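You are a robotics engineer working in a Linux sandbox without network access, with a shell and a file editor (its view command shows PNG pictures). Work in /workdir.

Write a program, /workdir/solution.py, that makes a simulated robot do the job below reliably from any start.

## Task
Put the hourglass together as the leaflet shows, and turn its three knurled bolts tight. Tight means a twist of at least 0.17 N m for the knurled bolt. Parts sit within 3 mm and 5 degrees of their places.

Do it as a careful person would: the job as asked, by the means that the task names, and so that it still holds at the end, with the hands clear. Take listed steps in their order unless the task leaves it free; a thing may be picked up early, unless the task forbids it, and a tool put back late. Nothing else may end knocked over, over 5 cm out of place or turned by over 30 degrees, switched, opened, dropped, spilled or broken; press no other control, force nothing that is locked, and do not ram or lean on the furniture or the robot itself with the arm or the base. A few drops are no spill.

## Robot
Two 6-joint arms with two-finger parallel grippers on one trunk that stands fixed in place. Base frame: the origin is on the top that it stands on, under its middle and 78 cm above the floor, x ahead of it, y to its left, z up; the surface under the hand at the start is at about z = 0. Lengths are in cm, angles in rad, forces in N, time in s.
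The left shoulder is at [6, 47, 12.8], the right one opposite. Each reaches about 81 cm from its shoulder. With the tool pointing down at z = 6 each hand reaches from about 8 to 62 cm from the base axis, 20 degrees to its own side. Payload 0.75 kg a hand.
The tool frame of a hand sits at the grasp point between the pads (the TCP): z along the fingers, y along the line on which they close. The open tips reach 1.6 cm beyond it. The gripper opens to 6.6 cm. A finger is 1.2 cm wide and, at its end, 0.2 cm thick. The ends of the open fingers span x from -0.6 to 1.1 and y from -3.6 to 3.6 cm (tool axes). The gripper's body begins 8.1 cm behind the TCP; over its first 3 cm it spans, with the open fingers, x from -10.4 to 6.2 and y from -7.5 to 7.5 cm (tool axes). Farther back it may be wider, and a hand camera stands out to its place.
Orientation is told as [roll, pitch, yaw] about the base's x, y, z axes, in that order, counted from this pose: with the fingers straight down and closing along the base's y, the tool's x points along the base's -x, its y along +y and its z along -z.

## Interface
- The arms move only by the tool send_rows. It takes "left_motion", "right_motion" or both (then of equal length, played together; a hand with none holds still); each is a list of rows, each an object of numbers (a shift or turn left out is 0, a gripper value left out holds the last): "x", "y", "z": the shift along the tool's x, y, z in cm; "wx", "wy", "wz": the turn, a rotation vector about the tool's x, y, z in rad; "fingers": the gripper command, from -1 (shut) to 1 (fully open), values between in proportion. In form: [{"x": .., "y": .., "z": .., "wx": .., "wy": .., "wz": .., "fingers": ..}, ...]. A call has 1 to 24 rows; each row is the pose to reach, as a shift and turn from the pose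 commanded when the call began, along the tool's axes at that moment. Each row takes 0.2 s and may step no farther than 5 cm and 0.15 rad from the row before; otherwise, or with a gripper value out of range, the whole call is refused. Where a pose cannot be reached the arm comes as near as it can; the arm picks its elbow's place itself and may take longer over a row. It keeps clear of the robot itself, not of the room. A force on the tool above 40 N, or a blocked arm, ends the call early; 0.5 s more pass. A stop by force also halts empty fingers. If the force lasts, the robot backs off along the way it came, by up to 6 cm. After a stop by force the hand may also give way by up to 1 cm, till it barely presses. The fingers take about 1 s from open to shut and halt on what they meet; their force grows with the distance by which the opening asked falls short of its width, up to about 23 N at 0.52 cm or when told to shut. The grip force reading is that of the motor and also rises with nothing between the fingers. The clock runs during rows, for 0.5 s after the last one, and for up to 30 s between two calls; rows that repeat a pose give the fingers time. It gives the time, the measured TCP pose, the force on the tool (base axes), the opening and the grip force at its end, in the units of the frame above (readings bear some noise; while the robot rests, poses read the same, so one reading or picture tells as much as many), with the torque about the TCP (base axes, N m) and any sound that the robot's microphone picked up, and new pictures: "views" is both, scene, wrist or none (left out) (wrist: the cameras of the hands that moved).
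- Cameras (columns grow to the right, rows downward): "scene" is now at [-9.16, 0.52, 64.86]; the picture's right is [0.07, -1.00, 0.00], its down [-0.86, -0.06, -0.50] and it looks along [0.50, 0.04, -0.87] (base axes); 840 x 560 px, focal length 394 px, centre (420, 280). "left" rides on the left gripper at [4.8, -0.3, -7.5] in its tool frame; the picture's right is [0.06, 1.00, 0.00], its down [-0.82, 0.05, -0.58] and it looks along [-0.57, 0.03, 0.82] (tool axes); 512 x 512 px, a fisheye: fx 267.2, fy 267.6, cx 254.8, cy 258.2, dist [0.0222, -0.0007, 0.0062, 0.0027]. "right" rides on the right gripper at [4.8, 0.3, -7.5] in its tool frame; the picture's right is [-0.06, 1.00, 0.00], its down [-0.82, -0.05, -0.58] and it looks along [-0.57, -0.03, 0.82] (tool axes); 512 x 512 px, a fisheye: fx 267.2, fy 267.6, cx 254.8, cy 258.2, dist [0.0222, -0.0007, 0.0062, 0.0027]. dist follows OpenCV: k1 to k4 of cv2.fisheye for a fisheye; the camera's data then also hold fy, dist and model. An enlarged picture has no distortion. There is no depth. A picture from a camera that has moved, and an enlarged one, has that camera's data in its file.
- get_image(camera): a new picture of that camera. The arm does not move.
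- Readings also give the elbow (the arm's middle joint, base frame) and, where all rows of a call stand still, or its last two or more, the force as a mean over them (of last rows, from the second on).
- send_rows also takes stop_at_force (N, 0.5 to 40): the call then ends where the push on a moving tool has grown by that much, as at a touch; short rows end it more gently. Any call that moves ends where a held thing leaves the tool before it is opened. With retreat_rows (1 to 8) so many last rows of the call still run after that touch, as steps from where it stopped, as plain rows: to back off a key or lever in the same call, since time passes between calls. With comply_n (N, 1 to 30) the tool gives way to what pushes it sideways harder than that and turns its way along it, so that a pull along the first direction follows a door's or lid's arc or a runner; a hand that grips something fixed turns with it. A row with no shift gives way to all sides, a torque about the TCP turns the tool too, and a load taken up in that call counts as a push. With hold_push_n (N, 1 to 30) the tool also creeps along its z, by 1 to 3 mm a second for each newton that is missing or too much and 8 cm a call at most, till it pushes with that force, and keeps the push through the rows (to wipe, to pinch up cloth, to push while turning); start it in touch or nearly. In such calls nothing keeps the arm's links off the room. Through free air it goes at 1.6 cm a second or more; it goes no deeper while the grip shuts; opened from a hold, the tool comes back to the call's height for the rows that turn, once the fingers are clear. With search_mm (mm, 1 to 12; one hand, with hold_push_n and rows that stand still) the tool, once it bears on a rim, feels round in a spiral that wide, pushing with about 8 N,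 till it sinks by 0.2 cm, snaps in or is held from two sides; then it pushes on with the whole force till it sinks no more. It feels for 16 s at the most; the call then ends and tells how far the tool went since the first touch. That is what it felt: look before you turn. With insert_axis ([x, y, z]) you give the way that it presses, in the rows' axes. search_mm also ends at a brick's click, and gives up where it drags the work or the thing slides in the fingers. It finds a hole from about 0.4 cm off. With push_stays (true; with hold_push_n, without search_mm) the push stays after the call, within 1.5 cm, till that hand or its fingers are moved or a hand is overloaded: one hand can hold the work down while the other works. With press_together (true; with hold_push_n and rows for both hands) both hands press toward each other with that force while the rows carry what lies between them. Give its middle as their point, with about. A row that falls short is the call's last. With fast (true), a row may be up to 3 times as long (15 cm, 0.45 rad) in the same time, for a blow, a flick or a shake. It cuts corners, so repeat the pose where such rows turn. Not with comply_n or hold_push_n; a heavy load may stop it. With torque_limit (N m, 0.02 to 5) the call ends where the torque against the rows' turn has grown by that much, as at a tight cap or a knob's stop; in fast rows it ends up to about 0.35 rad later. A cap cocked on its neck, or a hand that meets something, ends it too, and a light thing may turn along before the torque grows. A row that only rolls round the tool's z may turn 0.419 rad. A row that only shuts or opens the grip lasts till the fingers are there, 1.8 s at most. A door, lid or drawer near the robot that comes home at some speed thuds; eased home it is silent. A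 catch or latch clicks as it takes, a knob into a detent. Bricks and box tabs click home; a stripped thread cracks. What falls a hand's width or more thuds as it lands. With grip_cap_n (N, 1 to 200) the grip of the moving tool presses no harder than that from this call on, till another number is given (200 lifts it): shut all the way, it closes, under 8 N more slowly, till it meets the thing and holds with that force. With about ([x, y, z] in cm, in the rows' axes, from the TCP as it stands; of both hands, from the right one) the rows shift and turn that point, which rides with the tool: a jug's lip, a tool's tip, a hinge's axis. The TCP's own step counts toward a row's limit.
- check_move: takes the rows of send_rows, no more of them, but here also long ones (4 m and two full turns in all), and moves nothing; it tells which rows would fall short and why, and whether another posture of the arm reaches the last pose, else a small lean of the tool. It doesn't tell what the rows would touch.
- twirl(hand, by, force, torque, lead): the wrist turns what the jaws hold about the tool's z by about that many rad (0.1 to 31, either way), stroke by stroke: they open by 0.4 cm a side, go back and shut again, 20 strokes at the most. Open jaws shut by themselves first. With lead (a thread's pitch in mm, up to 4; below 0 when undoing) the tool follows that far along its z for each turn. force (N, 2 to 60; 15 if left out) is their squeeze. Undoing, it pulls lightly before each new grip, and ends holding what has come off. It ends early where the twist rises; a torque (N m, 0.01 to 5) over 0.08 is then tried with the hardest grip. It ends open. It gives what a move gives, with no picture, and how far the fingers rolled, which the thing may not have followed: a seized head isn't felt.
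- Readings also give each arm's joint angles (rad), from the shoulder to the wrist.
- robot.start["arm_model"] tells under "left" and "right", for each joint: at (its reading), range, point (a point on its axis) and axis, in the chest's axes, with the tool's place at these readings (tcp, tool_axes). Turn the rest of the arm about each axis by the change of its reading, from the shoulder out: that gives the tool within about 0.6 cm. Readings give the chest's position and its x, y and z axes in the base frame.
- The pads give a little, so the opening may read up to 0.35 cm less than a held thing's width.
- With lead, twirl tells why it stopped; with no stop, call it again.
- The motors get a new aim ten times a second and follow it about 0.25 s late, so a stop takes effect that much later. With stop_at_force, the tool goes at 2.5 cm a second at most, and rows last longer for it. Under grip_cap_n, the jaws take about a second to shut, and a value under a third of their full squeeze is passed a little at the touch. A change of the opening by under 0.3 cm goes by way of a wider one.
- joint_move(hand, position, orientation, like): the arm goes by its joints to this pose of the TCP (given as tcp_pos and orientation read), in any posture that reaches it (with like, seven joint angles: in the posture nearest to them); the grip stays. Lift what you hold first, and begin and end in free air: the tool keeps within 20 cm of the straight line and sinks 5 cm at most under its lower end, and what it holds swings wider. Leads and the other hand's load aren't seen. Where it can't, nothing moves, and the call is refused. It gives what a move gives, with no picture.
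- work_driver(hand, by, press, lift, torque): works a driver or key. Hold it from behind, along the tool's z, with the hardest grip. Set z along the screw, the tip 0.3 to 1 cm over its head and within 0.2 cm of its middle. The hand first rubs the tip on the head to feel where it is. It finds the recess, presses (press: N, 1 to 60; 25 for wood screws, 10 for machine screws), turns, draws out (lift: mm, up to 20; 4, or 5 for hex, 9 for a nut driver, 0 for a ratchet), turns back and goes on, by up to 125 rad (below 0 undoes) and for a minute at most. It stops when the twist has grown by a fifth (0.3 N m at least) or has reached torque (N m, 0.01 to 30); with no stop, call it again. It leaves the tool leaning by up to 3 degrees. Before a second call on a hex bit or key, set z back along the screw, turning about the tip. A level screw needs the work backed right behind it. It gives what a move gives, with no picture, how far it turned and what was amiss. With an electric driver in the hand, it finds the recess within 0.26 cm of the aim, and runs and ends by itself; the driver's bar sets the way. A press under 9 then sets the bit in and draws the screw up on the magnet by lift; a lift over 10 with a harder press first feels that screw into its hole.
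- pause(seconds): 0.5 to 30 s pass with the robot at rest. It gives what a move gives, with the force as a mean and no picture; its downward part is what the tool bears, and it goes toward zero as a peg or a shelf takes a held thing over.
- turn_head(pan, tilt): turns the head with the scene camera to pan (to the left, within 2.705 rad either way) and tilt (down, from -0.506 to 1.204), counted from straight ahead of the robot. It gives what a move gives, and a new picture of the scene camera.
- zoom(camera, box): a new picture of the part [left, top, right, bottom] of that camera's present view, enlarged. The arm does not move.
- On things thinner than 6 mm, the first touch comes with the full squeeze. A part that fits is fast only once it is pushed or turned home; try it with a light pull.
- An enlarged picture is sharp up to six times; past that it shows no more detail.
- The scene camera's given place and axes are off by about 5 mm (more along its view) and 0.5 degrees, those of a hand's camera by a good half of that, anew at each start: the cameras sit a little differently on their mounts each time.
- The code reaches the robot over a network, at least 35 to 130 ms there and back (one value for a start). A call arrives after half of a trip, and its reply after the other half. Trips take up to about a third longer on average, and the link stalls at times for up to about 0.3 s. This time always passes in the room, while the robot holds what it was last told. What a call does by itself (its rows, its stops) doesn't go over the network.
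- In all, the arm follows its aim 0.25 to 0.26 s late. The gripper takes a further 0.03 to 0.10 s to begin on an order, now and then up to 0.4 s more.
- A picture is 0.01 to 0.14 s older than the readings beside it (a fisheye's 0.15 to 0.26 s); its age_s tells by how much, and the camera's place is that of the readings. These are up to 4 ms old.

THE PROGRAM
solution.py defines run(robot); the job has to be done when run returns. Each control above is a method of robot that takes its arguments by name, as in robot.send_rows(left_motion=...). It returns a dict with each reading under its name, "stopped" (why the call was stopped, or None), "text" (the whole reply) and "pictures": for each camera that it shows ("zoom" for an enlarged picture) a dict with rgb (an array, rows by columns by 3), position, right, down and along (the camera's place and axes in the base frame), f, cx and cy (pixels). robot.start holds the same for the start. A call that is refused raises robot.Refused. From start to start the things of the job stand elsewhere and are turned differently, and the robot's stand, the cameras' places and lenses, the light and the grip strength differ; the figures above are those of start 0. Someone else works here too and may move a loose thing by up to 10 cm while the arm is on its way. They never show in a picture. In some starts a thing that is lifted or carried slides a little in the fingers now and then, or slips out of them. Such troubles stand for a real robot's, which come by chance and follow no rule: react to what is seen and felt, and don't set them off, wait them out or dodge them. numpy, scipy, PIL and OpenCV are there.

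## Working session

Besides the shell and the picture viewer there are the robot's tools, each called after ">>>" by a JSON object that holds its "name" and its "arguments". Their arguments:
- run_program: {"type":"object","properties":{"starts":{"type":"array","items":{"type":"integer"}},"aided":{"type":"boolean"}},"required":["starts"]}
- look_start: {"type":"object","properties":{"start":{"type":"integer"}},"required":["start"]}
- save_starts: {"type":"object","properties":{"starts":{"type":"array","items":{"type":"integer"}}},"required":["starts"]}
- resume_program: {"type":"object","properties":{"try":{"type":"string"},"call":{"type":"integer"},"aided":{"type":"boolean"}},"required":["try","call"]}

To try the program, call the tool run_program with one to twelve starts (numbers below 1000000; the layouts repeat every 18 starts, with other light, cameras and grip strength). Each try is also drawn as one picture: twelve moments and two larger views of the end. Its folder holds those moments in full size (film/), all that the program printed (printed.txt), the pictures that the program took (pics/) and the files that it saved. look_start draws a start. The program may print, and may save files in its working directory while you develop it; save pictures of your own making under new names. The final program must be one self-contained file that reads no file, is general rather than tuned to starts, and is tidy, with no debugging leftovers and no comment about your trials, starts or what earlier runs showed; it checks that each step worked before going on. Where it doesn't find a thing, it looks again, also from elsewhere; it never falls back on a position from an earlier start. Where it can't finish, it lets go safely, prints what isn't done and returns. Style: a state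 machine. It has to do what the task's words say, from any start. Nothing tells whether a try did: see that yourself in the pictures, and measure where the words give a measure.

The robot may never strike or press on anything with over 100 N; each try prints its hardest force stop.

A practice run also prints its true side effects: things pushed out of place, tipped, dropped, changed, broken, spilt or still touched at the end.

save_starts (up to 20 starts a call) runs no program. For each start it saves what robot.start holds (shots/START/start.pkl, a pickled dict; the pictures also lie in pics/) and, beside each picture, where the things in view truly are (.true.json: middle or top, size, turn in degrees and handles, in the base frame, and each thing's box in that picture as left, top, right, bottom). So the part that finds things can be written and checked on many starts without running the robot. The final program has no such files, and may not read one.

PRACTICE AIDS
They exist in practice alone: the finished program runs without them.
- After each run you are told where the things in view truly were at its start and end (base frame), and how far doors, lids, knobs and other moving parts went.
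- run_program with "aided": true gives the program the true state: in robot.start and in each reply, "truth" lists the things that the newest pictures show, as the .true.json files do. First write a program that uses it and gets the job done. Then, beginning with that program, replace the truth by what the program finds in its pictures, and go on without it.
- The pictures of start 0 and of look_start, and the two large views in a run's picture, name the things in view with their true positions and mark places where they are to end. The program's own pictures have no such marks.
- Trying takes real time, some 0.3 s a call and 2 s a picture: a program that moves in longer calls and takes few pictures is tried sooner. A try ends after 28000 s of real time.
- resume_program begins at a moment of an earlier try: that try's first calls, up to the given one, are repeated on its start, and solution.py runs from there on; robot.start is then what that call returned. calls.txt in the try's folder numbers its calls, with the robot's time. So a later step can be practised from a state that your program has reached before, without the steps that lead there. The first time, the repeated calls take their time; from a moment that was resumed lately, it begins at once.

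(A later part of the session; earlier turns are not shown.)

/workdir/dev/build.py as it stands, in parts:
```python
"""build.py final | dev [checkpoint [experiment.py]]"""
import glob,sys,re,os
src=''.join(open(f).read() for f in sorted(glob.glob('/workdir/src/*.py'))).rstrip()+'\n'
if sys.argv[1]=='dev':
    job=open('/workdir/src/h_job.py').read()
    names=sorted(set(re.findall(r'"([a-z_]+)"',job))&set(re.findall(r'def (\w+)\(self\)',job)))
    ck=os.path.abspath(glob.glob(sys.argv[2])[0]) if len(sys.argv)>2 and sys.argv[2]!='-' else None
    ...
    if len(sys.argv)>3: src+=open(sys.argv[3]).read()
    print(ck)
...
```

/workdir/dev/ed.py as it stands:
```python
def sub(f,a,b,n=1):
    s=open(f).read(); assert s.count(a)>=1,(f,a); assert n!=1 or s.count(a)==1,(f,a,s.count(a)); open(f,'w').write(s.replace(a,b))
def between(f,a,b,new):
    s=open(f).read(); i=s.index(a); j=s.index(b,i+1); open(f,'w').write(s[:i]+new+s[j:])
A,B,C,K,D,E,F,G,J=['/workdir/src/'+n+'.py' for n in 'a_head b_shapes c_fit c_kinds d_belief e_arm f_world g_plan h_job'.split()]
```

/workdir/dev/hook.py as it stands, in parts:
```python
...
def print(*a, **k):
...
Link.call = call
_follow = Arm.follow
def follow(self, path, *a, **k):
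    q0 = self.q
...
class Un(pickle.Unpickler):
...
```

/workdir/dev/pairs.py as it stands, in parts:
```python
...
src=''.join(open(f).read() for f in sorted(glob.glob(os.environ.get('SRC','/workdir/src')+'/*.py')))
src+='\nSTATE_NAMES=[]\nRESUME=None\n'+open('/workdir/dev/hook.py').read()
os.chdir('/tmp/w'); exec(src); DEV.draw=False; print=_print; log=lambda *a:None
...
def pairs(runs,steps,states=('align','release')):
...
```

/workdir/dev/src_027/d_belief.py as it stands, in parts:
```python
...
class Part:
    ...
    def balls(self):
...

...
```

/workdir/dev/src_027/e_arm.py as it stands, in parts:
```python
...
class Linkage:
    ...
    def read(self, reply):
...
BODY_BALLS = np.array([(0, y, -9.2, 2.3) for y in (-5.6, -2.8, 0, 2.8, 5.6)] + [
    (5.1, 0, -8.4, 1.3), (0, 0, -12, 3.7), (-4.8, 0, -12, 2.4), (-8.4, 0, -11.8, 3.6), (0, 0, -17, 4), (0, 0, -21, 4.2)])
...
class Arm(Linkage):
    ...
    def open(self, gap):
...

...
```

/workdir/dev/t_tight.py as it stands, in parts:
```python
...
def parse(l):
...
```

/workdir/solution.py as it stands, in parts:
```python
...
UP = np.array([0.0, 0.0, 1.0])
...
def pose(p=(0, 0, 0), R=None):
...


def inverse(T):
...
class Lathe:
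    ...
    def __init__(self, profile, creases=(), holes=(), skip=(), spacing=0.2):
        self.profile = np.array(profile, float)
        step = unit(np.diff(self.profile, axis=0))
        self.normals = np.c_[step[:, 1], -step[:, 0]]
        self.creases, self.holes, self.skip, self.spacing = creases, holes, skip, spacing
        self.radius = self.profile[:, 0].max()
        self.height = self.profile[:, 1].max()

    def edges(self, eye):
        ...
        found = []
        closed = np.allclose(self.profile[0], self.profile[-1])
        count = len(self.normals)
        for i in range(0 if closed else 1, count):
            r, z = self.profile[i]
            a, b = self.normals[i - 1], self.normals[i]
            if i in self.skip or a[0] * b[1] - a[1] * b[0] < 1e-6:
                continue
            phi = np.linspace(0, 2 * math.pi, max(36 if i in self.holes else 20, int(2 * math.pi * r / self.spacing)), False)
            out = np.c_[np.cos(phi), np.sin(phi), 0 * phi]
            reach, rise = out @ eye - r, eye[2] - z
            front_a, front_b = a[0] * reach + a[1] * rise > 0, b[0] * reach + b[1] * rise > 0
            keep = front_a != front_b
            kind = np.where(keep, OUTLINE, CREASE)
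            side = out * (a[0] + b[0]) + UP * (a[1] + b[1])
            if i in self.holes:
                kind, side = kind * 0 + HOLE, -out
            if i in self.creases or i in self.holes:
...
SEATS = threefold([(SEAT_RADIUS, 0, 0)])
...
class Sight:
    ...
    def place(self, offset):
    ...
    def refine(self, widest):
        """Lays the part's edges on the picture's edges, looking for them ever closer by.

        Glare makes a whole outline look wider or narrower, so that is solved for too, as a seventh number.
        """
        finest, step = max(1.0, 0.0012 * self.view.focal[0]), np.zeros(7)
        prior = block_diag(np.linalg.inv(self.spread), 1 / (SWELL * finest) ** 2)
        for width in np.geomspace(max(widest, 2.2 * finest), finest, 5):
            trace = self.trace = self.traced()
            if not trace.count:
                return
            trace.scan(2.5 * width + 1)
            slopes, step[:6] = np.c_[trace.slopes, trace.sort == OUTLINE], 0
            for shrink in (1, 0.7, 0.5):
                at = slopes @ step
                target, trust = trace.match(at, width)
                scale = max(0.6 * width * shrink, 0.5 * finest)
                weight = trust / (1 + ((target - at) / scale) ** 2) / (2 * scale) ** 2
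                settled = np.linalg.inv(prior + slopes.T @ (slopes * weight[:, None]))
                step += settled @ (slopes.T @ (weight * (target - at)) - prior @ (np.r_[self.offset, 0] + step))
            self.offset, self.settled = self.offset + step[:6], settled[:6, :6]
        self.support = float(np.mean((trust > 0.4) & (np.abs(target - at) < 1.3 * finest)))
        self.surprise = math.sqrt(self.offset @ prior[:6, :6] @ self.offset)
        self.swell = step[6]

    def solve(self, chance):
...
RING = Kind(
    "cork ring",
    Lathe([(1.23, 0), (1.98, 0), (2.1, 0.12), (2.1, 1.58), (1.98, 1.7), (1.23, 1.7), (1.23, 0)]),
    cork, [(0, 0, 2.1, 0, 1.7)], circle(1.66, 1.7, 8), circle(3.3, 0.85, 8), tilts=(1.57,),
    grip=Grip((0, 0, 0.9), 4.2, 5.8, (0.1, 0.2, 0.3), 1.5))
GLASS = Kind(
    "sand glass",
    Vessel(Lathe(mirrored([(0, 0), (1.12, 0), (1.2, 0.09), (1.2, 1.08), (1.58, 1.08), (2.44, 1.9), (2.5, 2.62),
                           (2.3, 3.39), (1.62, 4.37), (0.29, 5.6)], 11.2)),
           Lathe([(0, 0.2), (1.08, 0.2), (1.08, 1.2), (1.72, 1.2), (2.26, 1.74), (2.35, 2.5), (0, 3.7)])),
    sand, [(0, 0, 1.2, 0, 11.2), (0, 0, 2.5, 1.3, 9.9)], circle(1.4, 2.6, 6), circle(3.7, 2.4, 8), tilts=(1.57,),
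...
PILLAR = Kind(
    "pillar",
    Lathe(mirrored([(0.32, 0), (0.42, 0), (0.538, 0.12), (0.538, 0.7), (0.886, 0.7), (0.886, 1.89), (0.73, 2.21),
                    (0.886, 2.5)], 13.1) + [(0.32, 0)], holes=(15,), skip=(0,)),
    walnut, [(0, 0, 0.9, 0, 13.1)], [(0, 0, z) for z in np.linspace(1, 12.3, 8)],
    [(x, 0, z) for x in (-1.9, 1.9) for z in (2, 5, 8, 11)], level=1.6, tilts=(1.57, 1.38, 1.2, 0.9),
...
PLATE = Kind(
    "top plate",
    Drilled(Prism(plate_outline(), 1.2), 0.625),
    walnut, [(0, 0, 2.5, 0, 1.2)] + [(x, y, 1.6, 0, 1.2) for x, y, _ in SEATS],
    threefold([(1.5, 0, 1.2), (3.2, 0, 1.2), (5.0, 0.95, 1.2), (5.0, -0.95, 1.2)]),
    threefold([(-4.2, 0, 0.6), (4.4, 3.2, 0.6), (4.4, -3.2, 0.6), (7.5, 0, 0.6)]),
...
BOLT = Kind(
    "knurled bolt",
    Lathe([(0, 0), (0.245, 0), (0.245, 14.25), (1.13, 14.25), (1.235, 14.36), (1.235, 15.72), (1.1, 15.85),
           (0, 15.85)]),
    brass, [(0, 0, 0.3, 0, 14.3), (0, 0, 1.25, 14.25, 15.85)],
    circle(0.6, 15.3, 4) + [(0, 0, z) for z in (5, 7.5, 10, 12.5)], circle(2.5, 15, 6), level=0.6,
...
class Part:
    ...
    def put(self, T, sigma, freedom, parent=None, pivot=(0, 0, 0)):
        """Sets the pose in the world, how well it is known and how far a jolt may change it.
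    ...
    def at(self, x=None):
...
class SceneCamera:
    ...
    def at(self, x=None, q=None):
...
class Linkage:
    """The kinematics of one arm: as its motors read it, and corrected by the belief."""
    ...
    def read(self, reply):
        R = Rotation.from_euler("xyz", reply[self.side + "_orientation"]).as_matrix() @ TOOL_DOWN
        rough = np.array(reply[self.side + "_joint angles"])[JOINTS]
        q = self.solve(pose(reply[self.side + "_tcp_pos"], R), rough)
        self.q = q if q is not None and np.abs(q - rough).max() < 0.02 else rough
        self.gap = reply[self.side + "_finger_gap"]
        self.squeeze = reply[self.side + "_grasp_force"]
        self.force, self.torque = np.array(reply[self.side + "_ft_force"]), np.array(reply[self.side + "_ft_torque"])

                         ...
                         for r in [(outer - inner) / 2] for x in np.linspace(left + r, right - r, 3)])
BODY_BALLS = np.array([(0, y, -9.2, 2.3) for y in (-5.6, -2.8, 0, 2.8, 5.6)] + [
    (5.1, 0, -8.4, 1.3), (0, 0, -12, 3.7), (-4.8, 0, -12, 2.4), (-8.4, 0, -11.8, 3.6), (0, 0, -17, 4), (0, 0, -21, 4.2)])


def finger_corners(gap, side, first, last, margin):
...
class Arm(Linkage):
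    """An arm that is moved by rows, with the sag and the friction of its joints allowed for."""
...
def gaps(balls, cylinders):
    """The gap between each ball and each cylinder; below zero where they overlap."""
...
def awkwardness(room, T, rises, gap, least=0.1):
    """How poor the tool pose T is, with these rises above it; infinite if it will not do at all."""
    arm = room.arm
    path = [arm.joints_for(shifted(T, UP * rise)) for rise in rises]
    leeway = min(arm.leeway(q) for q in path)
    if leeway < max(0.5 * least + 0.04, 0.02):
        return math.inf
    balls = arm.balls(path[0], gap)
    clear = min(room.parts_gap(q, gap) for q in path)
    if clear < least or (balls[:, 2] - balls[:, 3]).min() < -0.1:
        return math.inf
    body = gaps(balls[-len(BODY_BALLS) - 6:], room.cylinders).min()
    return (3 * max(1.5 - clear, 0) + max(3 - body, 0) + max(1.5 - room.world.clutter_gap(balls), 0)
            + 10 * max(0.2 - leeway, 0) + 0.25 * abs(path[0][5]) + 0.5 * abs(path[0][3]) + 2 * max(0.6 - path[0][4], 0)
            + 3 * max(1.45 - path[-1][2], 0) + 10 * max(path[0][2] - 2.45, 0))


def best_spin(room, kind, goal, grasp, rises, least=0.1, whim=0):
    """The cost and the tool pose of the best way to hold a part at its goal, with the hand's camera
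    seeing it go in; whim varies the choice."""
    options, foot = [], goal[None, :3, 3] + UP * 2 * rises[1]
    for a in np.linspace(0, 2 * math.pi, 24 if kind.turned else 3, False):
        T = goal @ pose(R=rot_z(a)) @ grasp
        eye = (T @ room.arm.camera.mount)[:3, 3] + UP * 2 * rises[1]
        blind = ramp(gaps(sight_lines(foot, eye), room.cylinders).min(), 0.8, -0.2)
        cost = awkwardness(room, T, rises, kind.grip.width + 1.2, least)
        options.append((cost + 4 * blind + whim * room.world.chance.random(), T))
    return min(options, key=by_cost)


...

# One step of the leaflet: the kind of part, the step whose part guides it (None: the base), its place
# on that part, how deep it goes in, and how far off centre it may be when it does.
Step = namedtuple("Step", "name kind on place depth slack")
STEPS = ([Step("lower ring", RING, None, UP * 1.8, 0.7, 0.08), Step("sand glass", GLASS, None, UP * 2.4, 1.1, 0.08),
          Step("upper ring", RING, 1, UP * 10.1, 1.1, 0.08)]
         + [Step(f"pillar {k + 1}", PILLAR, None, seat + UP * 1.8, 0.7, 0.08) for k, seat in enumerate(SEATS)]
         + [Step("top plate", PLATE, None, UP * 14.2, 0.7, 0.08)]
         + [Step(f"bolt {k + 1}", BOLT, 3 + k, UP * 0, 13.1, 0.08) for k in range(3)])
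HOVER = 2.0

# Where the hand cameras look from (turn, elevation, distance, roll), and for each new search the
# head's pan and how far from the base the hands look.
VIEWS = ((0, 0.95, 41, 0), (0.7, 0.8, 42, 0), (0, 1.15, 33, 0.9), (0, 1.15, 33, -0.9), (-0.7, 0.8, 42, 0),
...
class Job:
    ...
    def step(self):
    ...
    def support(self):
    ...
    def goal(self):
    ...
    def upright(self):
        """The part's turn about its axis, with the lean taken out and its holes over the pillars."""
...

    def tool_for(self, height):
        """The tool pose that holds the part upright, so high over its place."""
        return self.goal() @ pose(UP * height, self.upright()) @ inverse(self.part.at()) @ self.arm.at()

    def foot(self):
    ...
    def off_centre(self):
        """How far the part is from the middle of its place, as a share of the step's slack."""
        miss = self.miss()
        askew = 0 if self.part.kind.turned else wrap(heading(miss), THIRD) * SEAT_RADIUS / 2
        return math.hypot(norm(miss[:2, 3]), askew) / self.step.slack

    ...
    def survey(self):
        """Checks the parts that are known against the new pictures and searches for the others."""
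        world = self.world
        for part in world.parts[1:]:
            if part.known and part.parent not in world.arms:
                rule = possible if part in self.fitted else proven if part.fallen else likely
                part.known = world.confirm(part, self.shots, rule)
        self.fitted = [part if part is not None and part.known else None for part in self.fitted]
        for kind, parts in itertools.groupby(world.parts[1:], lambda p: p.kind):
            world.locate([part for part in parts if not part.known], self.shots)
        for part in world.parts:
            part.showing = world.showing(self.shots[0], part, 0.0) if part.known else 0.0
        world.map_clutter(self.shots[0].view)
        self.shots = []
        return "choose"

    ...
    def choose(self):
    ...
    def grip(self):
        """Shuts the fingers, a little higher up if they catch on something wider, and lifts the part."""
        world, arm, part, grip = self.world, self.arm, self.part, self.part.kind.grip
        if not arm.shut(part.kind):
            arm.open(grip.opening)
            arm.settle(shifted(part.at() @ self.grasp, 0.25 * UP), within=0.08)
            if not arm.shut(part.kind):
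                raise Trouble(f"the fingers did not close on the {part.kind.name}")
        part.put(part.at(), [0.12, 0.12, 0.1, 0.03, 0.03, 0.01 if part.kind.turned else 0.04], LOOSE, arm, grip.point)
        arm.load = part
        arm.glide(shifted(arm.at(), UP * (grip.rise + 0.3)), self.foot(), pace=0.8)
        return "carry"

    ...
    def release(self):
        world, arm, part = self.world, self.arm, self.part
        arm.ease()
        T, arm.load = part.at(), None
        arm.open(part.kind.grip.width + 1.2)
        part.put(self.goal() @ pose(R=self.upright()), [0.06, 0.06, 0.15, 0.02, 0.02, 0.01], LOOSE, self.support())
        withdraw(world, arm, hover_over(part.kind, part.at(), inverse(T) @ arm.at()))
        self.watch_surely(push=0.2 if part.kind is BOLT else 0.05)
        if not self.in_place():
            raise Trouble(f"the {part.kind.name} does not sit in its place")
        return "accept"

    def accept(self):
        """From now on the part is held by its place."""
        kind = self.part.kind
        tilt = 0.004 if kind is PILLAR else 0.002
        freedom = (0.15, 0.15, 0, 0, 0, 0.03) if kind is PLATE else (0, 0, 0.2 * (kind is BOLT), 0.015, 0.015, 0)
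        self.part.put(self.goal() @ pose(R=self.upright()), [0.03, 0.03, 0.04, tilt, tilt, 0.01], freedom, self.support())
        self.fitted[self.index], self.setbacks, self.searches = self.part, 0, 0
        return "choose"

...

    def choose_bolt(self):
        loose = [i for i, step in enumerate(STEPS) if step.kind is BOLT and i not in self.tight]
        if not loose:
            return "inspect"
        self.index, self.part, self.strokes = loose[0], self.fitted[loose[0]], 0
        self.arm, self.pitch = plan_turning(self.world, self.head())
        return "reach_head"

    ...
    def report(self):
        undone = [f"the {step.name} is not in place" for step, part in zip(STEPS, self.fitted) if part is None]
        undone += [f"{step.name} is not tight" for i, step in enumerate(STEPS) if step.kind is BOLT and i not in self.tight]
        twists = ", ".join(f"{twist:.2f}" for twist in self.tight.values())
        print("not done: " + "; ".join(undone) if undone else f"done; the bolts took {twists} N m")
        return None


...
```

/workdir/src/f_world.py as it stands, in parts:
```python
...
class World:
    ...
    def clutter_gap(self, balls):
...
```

```bash
cd /workdir; export OMP_NUM_THREADS=1; cat > /tmp/t.py <<'E'
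exec(open('/workdir/dev/pairs.py').read())
rows=[]
for f in sorted(glob.glob('/workdir/runs/02[346]_*/ck/*_grip.pkl')+glob.glob('/workdir/runs/02[346]_*/ck/*_release.pkl')):
    job,n=Un(open(f,'rb')).load(); w=job.world; b=job.arm.balls(); nb=len(BODY_BALLS)+6
    keep=w.clutter; g=[]
    for c in keep:
        w.clutter=[c]; g+=[w.clutter_gap(b[-nb:]),w.clutter_gap(b[:-nb])]
    rows.append((f[14:],job.index,np.round(g,1)))
for k in (0,2,3,4):
    print(k); [print('  ',r) for r in sorted(rows,key=lambda r:r[2][k])[:7]]
job,n=Un(open(sorted(glob.glob('/workdir/runs/028_start22/ck/*_recover.pkl'))[0],'rb')).load(); w=job.world; b=job.arm.balls(); keep=w.clutter
for c in keep:
    w.clutter=[c]; print(w.clutter_gap(b[-nb:]),w.clutter_gap(b[:-nb]))
w.clutter=keep[1:2]
for x in b[-nb:]: print(x.round(1),round(w.clutter_gap(x[None]),1))
E
python3 /tmp/t.py
```

```text
0
   ('026_start35/ck/0293_grip.pkl', 5, array([ 3.4,  1.7, 45.9, 44.9, 20.1, 20.4]))
   ('026_start3/ck/0835_grip.pkl', 5, array([ 3.6,  3.1, 46.1, 48.9,  7.4, 17.8]))
   ('024_start20/ck/0126_grip.pkl', 2, array([ 3.7,  4.4, 46.3, 48.9, 33.1, 34.8]))
   ('026_start6/ck/0178_grip.pkl', 2, array([ 3.7,  2.1, 46.3, 48.9, 20.8, 21.4]))
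   ('023_start6/ck/0146_grip.pkl', 2, array([ 3.8,  2.4, 46.3, 48.9, 20.5, 21.4]))
   ('024_start23/ck/0036_grip.pkl', 0, array([ 3.8,  1.8, 46.3, 48.9, 24.7, 25.7]))
   ('024_start33/ck/0036_grip.pkl', 0, array([ 3.8,  5.1, 30.7, 31.4,  3.4,  7.9]))
2
   ('024_start23/ck/0452_grip.pkl', 6, array([10.2,  9.6,  3.7,  7.2,  4.9,  9.1]))
   ('024_start32/ck/0283_grip.pkl', 6, array([11.1, 12.3,  3.7,  5.9,  6.1, 12.9]))
   ('026_start23/ck/0373_grip.pkl', 6, array([10.2,  9.2,  3.7,  6.9,  4.9,  8.6]))
   ('026_start3/ck/0924_grip.pkl', 5, array([ 7.4,  9.1,  4.2,  9. , 39.4, 42.5]))
   ('023_start9/ck/0315_grip.pkl', 6, array([5.8, 3.8, 4.7, 5.9, 2.5, 2.9]))
   ('026_start9/ck/0356_grip.pkl', 6, array([5.8, 3.9, 4.7, 6.4, 2.4, 2.9]))
   ('026_start13/ck/0588_release.pkl', 9, array([ 7.9, 11.1,  5.1, 13.5,  8.9, 18. ]))
3
   ('024_start18/ck/0672_grip.pkl', 9, array([16.7, 10.6,  8.9,  3.8, 36.6, 38.7]))
   ('024_start20/ck/0485_grip.pkl', 9, array([17.8, 10.7,  8.3,  3.8, 27.1, 30.5]))
   ('024_start32/ck/0416_grip.pkl', 9, array([18.1, 12.9,  5.9,  3.8, 22.8, 23.8]))
   ('026_start18/ck/0452_grip.pkl', 9, array([16.8, 10.7,  8.8,  3.9, 36.4, 38.5]))
   ('023_start6/ck/0409_grip.pkl', 7, array([15.9, 10.5,  6.1,  4.1, 34. , 35.3]))
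   ('026_start6/ck/0435_grip.pkl', 7, array([16. , 10.6,  6.3,  4.2, 34.6, 35.4]))
   ('024_start20/ck/0530_grip.pkl', 9, array([17.8, 10.9,  8.1,  4.4, 29.5, 31.3]))
4
   ('026_start13/ck/0550_grip.pkl', 9, array([ 5.9,  6.1,  8.7, 11.4, -3.6,  5.4]))
   ('024_start32/ck/0125_grip.pkl', 2, array([ 5.6,  2.4, 36. , 40.2,  0.7,  1.4]))
   ('026_start9/ck/0356_grip.pkl', 6, array([5.8, 3.9, 4.7, 6.4, 2.4, 2.9]))
   ('023_start9/ck/0315_grip.pkl', 6, array([5.8, 3.8, 4.7, 5.9, 2.5, 2.9]))
   ('023_start12/ck/0303_grip.pkl', 6, array([ 6. ,  5.1,  9.2, 15.4,  2.8,  4.7]))
   ('026_start12/ck/0379_grip.pkl', 6, array([ 6.2,  5.1,  9.5, 15.9,  2.8,  4.6]))
   ('026_start12/ck/0423_grip.pkl', 6, array([ 6.2,  6. ,  8.2, 10. ,  2.8,  5.5]))
4.255338536518928 0.875
-3.6 -0.9015500545501709
25.268994140625 30.08294677734375
[ 20.8 -29.7  12.4   2.3] -1.3
[ 23.  -28.   11.8   2.3] -2.3
[ 25.2 -26.4  11.2   2.3] -1.3
[ 27.3 -24.7  10.7   2.3] 0.2
[ 29.5 -23.   10.1   2.3] 1.8
[ 22.5 -22.3  12.8   1.3] 4.0
[ 26.4 -27.1  13.7   3.7] -3.0
[ 28.6 -30.7  11.6   2.4] -2.4
[ 30.2 -33.5   9.8   3.6] -3.6
[ 28.5 -28.3  18.    4. ] 1.0
[ 30.2 -29.3  21.5   4.2] 4.3
[ 27.  -31.1  24.2   4.2] 7.0
[ 24.2 -33.2  27.8   4.2] 10.6
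[ 21.4 -35.3  31.4   4.2] 14.2
[ 18.6 -37.5  35.    4.2] 17.9
[ 15.8 -39.6  38.5   4.2] 21.9
[ 13.  -41.7  42.1   4.2] 26.1
```

```bash
cd /workdir; cat > /tmp/e.py <<'E'
exec(open('/workdir/dev/ed.py').read())
between(G,'    if clear < least or (balls','def best_spin','''    body = balls[-len(BODY_BALLS) - 6:]
    if clear < least or (balls[:, 2] - balls[:, 3]).min() < -0.1 or room.world.clutter_gap(body) < -1:
        return math.inf
    crowding = (3 * max(1.5 - clear, 0) + max(3 - gaps(body, room.cylinders).min(), 0)
                + max(1.5 - room.world.clutter_gap(balls), 0))
    _, _, elbow, twisted, bent, rolled = path[0]
    return (crowding + 10 * max(0.2 - leeway, 0) + 0.25 * abs(rolled) + 0.5 * abs(twisted) + 2 * max(0.6 - bent, 0)
            + 3 * max(1.45 - path[-1][2], 0) + 10 * max(elbow - 2.45, 0))


''')
sub(C,'''        self.swell = step[6]
''','')
sub(B,'''            phi = np.linspace(0, 2 * math.pi, max(36 if i in self.holes else 20, int(2 * math.pi * r / self.spacing)), False)
''','''            points = max(36 if i in self.holes else 20, int(2 * math.pi * r / self.spacing))
            phi = np.linspace(0, 2 * math.pi, points, False)
''')
sub(E,'''BODY_BALLS = np.array([(0, y, -9.2, 2.3) for y in (-5.6, -2.8, 0, 2.8, 5.6)] + [
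    (5.1, 0, -8.4, 1.3), (0, 0, -12, 3.7), (-4.8, 0, -12, 2.4), (-8.4, 0, -11.8, 3.6), (0, 0, -17, 4), (0, 0, -21, 4.2)])
''','''BODY_BALLS = np.array([(0, y, -9.2, 2.3) for y in (-5.6, -2.8, 0, 2.8, 5.6)]
                      + [(5.1, 0, -8.4, 1.3), (0, 0, -12, 3.7), (-4.8, 0, -12, 2.4), (-8.4, 0, -11.8, 3.6),
                         (0, 0, -17, 4), (0, 0, -21, 4.2)])
''')
sub(J,'''        self.part.put(self.goal() @ pose(R=self.upright()), [0.03, 0.03, 0.04, tilt, tilt, 0.01], freedom, self.support())
''','''        self.part.put(self.seated(), [0.03, 0.03, 0.04, tilt, tilt, 0.01], freedom, self.support())
''')
sub(J,'''part.put(self.goal() @ pose(R=self.upright()), ''','''part.put(self.seated(), ''',2)
sub(J,'''    def tool_for(self, height):
        """The tool pose that holds the part upright, so high over its place."""
        return self.goal() @ pose(UP * height, self.upright()) @ inverse(self.part.at()) @ self.arm.at()
''','''    def seated(self, height=0.0):
        """The part's pose when it stands upright in its place, or so high over it."""
        return self.goal() @ pose(UP * height, self.upright())

    def tool_for(self, height):
        """The tool pose that holds the part upright, so high over its place."""
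        return self.seated(height) @ inverse(self.part.at()) @ self.arm.at()
''')
sub(J,'''        undone += [f"{step.name} is not tight" for i, step in enumerate(STEPS) if step.kind is BOLT and i not in self.tight]
''','''        undone += [f"{STEPS[i].name} is not tight" for i in self.loose_bolts()]
''')
sub(J,'''    def choose_bolt(self):
        loose = [i for i, step in enumerate(STEPS) if step.kind is BOLT and i not in self.tight]
''','''    def loose_bolts(self):
        return [i for i, step in enumerate(STEPS) if step.kind is BOLT and i not in self.tight]

    def choose_bolt(self):
        loose = self.loose_bolts()
''')
sub(J,'''# One step of the leaflet: the kind of part, the step whose part guides it (None: the base), its place
# on that part, how deep it goes in, and how far off centre it may be when it does.
Step = namedtuple("Step", "name kind on place depth slack")
STEPS = ([Step("lower ring", RING, None, UP * 1.8, 0.7, 0.08), Step("sand glass", GLASS, None, UP * 2.4, 1.1, 0.08),
          Step("upper ring", RING, 1, UP * 10.1, 1.1, 0.08)]
         + [Step(f"pillar {k + 1}", PILLAR, None, seat + UP * 1.8, 0.7, 0.08) for k, seat in enumerate(SEATS)]
         + [Step("top plate", PLATE, None, UP * 14.2, 0.7, 0.08)]
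         + [Step(f"bolt {k + 1}", BOLT, 3 + k, UP * 0, 13.1, 0.08) for k in range(3)])
HOVER = 2.0
''','''# One step of the leaflet: the kind of part, the step whose part guides it (None: the base), its place
# on that part and how deep it goes in.
Step = namedtuple("Step", "name kind on place depth")
STEPS = ([Step("lower ring", RING, None, UP * 1.8, 0.7), Step("sand glass", GLASS, None, UP * 2.4, 1.1),
          Step("upper ring", RING, 1, UP * 10.1, 1.1)]
         + [Step(f"pillar {k + 1}", PILLAR, None, seat + UP * 1.8, 0.7) for k, seat in enumerate(SEATS)]
         + [Step("top plate", PLATE, None, UP * 14.2, 0.7)]
         + [Step(f"bolt {k + 1}", BOLT, 3 + k, UP * 0, 13.1) for k in range(3)])

# How high over the mouth of its place a part arrives, and how far off centre it may be when it goes in.
HOVER, SLACK = 2.0, 0.08
''')
sub(J,'''as a share of the step's slack."""''','''as a share of the slack."""''')
sub(J,'''askew) / self.step.slack''','''askew) / SLACK''')
sub('/workdir/dev/build.py','''src=''.join(open(f).read() for f in sorted(glob.glob('/workdir/src/*.py'))).rstrip()+'\\n\'''','''src='\\n\\n\\n'.join(open(f).read().strip('\\n') for f in sorted(glob.glob('/workdir/src/*.py')))+'\\n\'''')
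E
python3 /tmp/e.py; python3 dev/build.py final; awk 'length>120{print FILENAME":"FNR": "length}' solution.py; wc solution.py; cat > dev/lint.py <<'E'
import ast,re,sys,builtins
s=open('/workdir/solution.py').read(); t=ast.parse(s)
names=[n.name for n in ast.walk(t) if isinstance(n,(ast.FunctionDef,ast.ClassDef))]
for n in t.body:
    if isinstance(n,ast.Assign):
        names+=[x.id for x in ast.walk(n.targets[0]) if isinstance(x,ast.Name)]
for n in sorted(set(names)):
    if len(re.findall(r'\b'+n+r'\b',s))<2: print('unused',n)
attrs={x.attr for x in ast.walk(t) if isinstance(x,ast.Attribute) and isinstance(x.ctx,ast.Store)}
loads={x.attr for x in ast.walk(t) if isinstance(x,ast.Attribute) and isinstance(x.ctx,ast.Load)}
print('attrs never read',attrs-loads)
G=set(names)|{a.asname or a.name for n in t.body if isinstance(n,(ast.Import,ast.ImportFrom)) for a in n.names}|set(dir(builtins))
for f in ast.walk(t):
    if isinstance(f,ast.FunctionDef):
        st={x.id for x in ast.walk(f) if isinstance(x,ast.Name) and isinstance(x.ctx,ast.Store)}|{a.arg for x in ast.walk(f) if isinstance(x,ast.arguments) for a in x.args+x.kwonlyargs+[y for y in (x.vararg,x.kwarg) if y]}|{x.name for x in ast.walk(f) if isinstance(x,(ast.ExceptHandler,ast.FunctionDef))}
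        ld={x.id for x in ast.walk(f) if isinstance(x,ast.Name) and isinstance(x.ctx,ast.Load)}
        u=st-ld-{'_','self',None,f.name}
        if u: print(f.name,'unused',u)
        if ld-st-G: print(f.name,'free',ld-st-G)
print('triple blanks',len(re.findall(r'\n\n\n\n',s)))
E
python3 dev/lint.py; grep -n "^# -----" -B3 solution.py | head -60
```

```text
  2205  13366 106832 solution.py
attrs never read {'squeeze', 'radius'}
at unused {'q'}
survey unused {'kind'}
grip unused {'world'}
change free {'point', 'now'}
relation free {'part', 'shot'}
cost free {'end', 'start', 'self'}
triple blanks 0
17-UP = np.array([0.0, 0.0, 1.0])
18-
19-
20:# ---------------------------------------------------------------------------- rigid motions
--
114-    """Something did not go as expected; the state machine decides what to do about it."""
115-
116-
117:# ---------------------------------------------------------------------------- shapes of the parts
--
277-SEATS = threefold([(SEAT_RADIUS, 0, 0)])
278-
279-
280:# ---------------------------------------------------------------------------- pictures and materials
--
376-    return np.tanh(np.maximum(size - 0.04, 0) / 0.4) * np.where(sort == CLEAR, 0.7, suits)
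377-
378-
379:# ---------------------------------------------------------------------------- outline fitting
--
517-        return self.support * min(self.trace.count, 60) / 60 - 0.003 * self.surprise ** 2
518-
519-
520:# ---------------------------------------------------------------------------- the kinds of parts
--
598-HEAD_GRIP, HEAD_HOVER = 15.9, (3.8, 0.15)
599-
600-
601:# ---------------------------------------------------------------------------- the belief about the world
--
738-        return self.arm.blocks() + [self.name + " camera"]
739-
740-
741:# ---------------------------------------------------------------------------- the arms
--
1045-        self.send([aim] * 2)
1046-
1047-
1048:# ---------------------------------------------------------------------------- seeing and finding
--
1366-    return found
1367-
1368-
1369:# ---------------------------------------------------------------------------- planning moves
--
1637-    return min(options, key=by_cost)[1:]
1638-
1639-
1640:# ---------------------------------------------------------------------------- the job
```

```bash
cd /workdir; cat > /tmp/e.py <<'E'
exec(open('/workdir/dev/ed.py').read())
sub(E,'''        self.squeeze = reply[self.side + "_grasp_force"]
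''','')
sub(B,'''        self.radius = self.profile[:, 0].max()
''','')
sub(J,'''        for kind, parts in itertools.groupby(''','''        for _, parts in itertools.groupby(''')
sub(J,'''        world, arm, part, grip = self.world, self.arm, self.part, self.part.kind.grip
''','''        arm, part, grip = self.arm, self.part, self.part.kind.grip
''')
sub('/workdir/dev/hook.py','''_follow = Arm.follow
''','''_read = Linkage.read
def read(self, reply):
    _read(self, reply); self.squeeze = reply[self.side + "_grasp_force"]
Linkage.read = read
_follow = Arm.follow
''')
E
python3 /tmp/e.py; python3 dev/build.py final; python3 dev/lint.py; grep -n "\.radius" solution.py; export OMP_NUM_THREADS=1; cat > /tmp/t.py <<'E'
exec(open('/workdir/dev/pairs.py').read())
import time
for f in sorted(glob.glob('/workdir/runs/026_start12/ck/*_choose.pkl'))[:11]:
    job,n=Un(open(f,'rb')).load(); job.glance=lambda:None; t=time.time()
    try: r=job.choose()
    except Trouble as e: r=e
    print(f[-16:],r,job.index,job.arm.side,'%.1f'%(time.time()-t))
for f in sorted(glob.glob('/workdir/runs/026_start12/ck/*_release.pkl'))[:3]:
    job,n=Un(open(f,'rb')).load(); print(job.off_centre(),job.tool_for(0)[:3,3],job.accept(),job.loose_bolts()); job.report()
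E
python3 /tmp/t.py; cp -r src dev/src_029
```

```text
attrs never read set()
at unused {'q'}
change free {'now', 'point'}
relation free {'shot', 'part'}
cost free {'self', 'end', 'start'}
triple blanks 0
/0029_choose.pkl approach 0 left 0.6
/0098_choose.pkl approach 1 right 0.4
/0159_choose.pkl approach 2 left 0.2
/0225_choose.pkl approach 3 left 0.5
/0279_choose.pkl approach 4 left 0.3
/0326_choose.pkl approach 5 left 0.2
/0369_choose.pkl approach 6 right 0.1
/0415_choose.pkl approach 6 right 0.1
/0454_choose.pkl approach 7 right 0.6
/0499_choose.pkl approach 8 right 0.7
/0557_choose.pkl approach 9 right 0.3
0.5241673271044544 [29.367 -2.06   4.368] choose [7, 8, 9]
not done: the sand glass is not in place; the upper ring is not in place; the pillar 1 is not in place; the pillar 2 is not in place; the pillar 3 is not in place; the top plate is not in place; the bolt 1 is not in place; the bolt 2 is not in place; the bolt 3 is not in place; bolt 1 is not tight; bolt 2 is not tight; bolt 3 is not tight
1.3551946140914162 [29.475 -2.097 14.427] choose [7, 8, 9]
not done: the upper ring is not in place; the pillar 1 is not in place; the pillar 2 is not in place; the pillar 3 is not in place; the top plate is not in place; the bolt 1 is not in place; the bolt 2 is not in place; the bolt 3 is not in place; bolt 1 is not tight; bolt 2 is not tight; bolt 3 is not tight
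0.39929460754850477 [29.572 -2.216 14.98 ] choose [7, 8, 9]
not done: the pillar 1 is not in place; the pillar 2 is not in place; the pillar 3 is not in place; the top plate is not in place; the bolt 1 is not in place; the bolt 2 is not in place; the bolt 3 is not in place; bolt 1 is not tight; bolt 2 is not tight; bolt 3 is not tight
```

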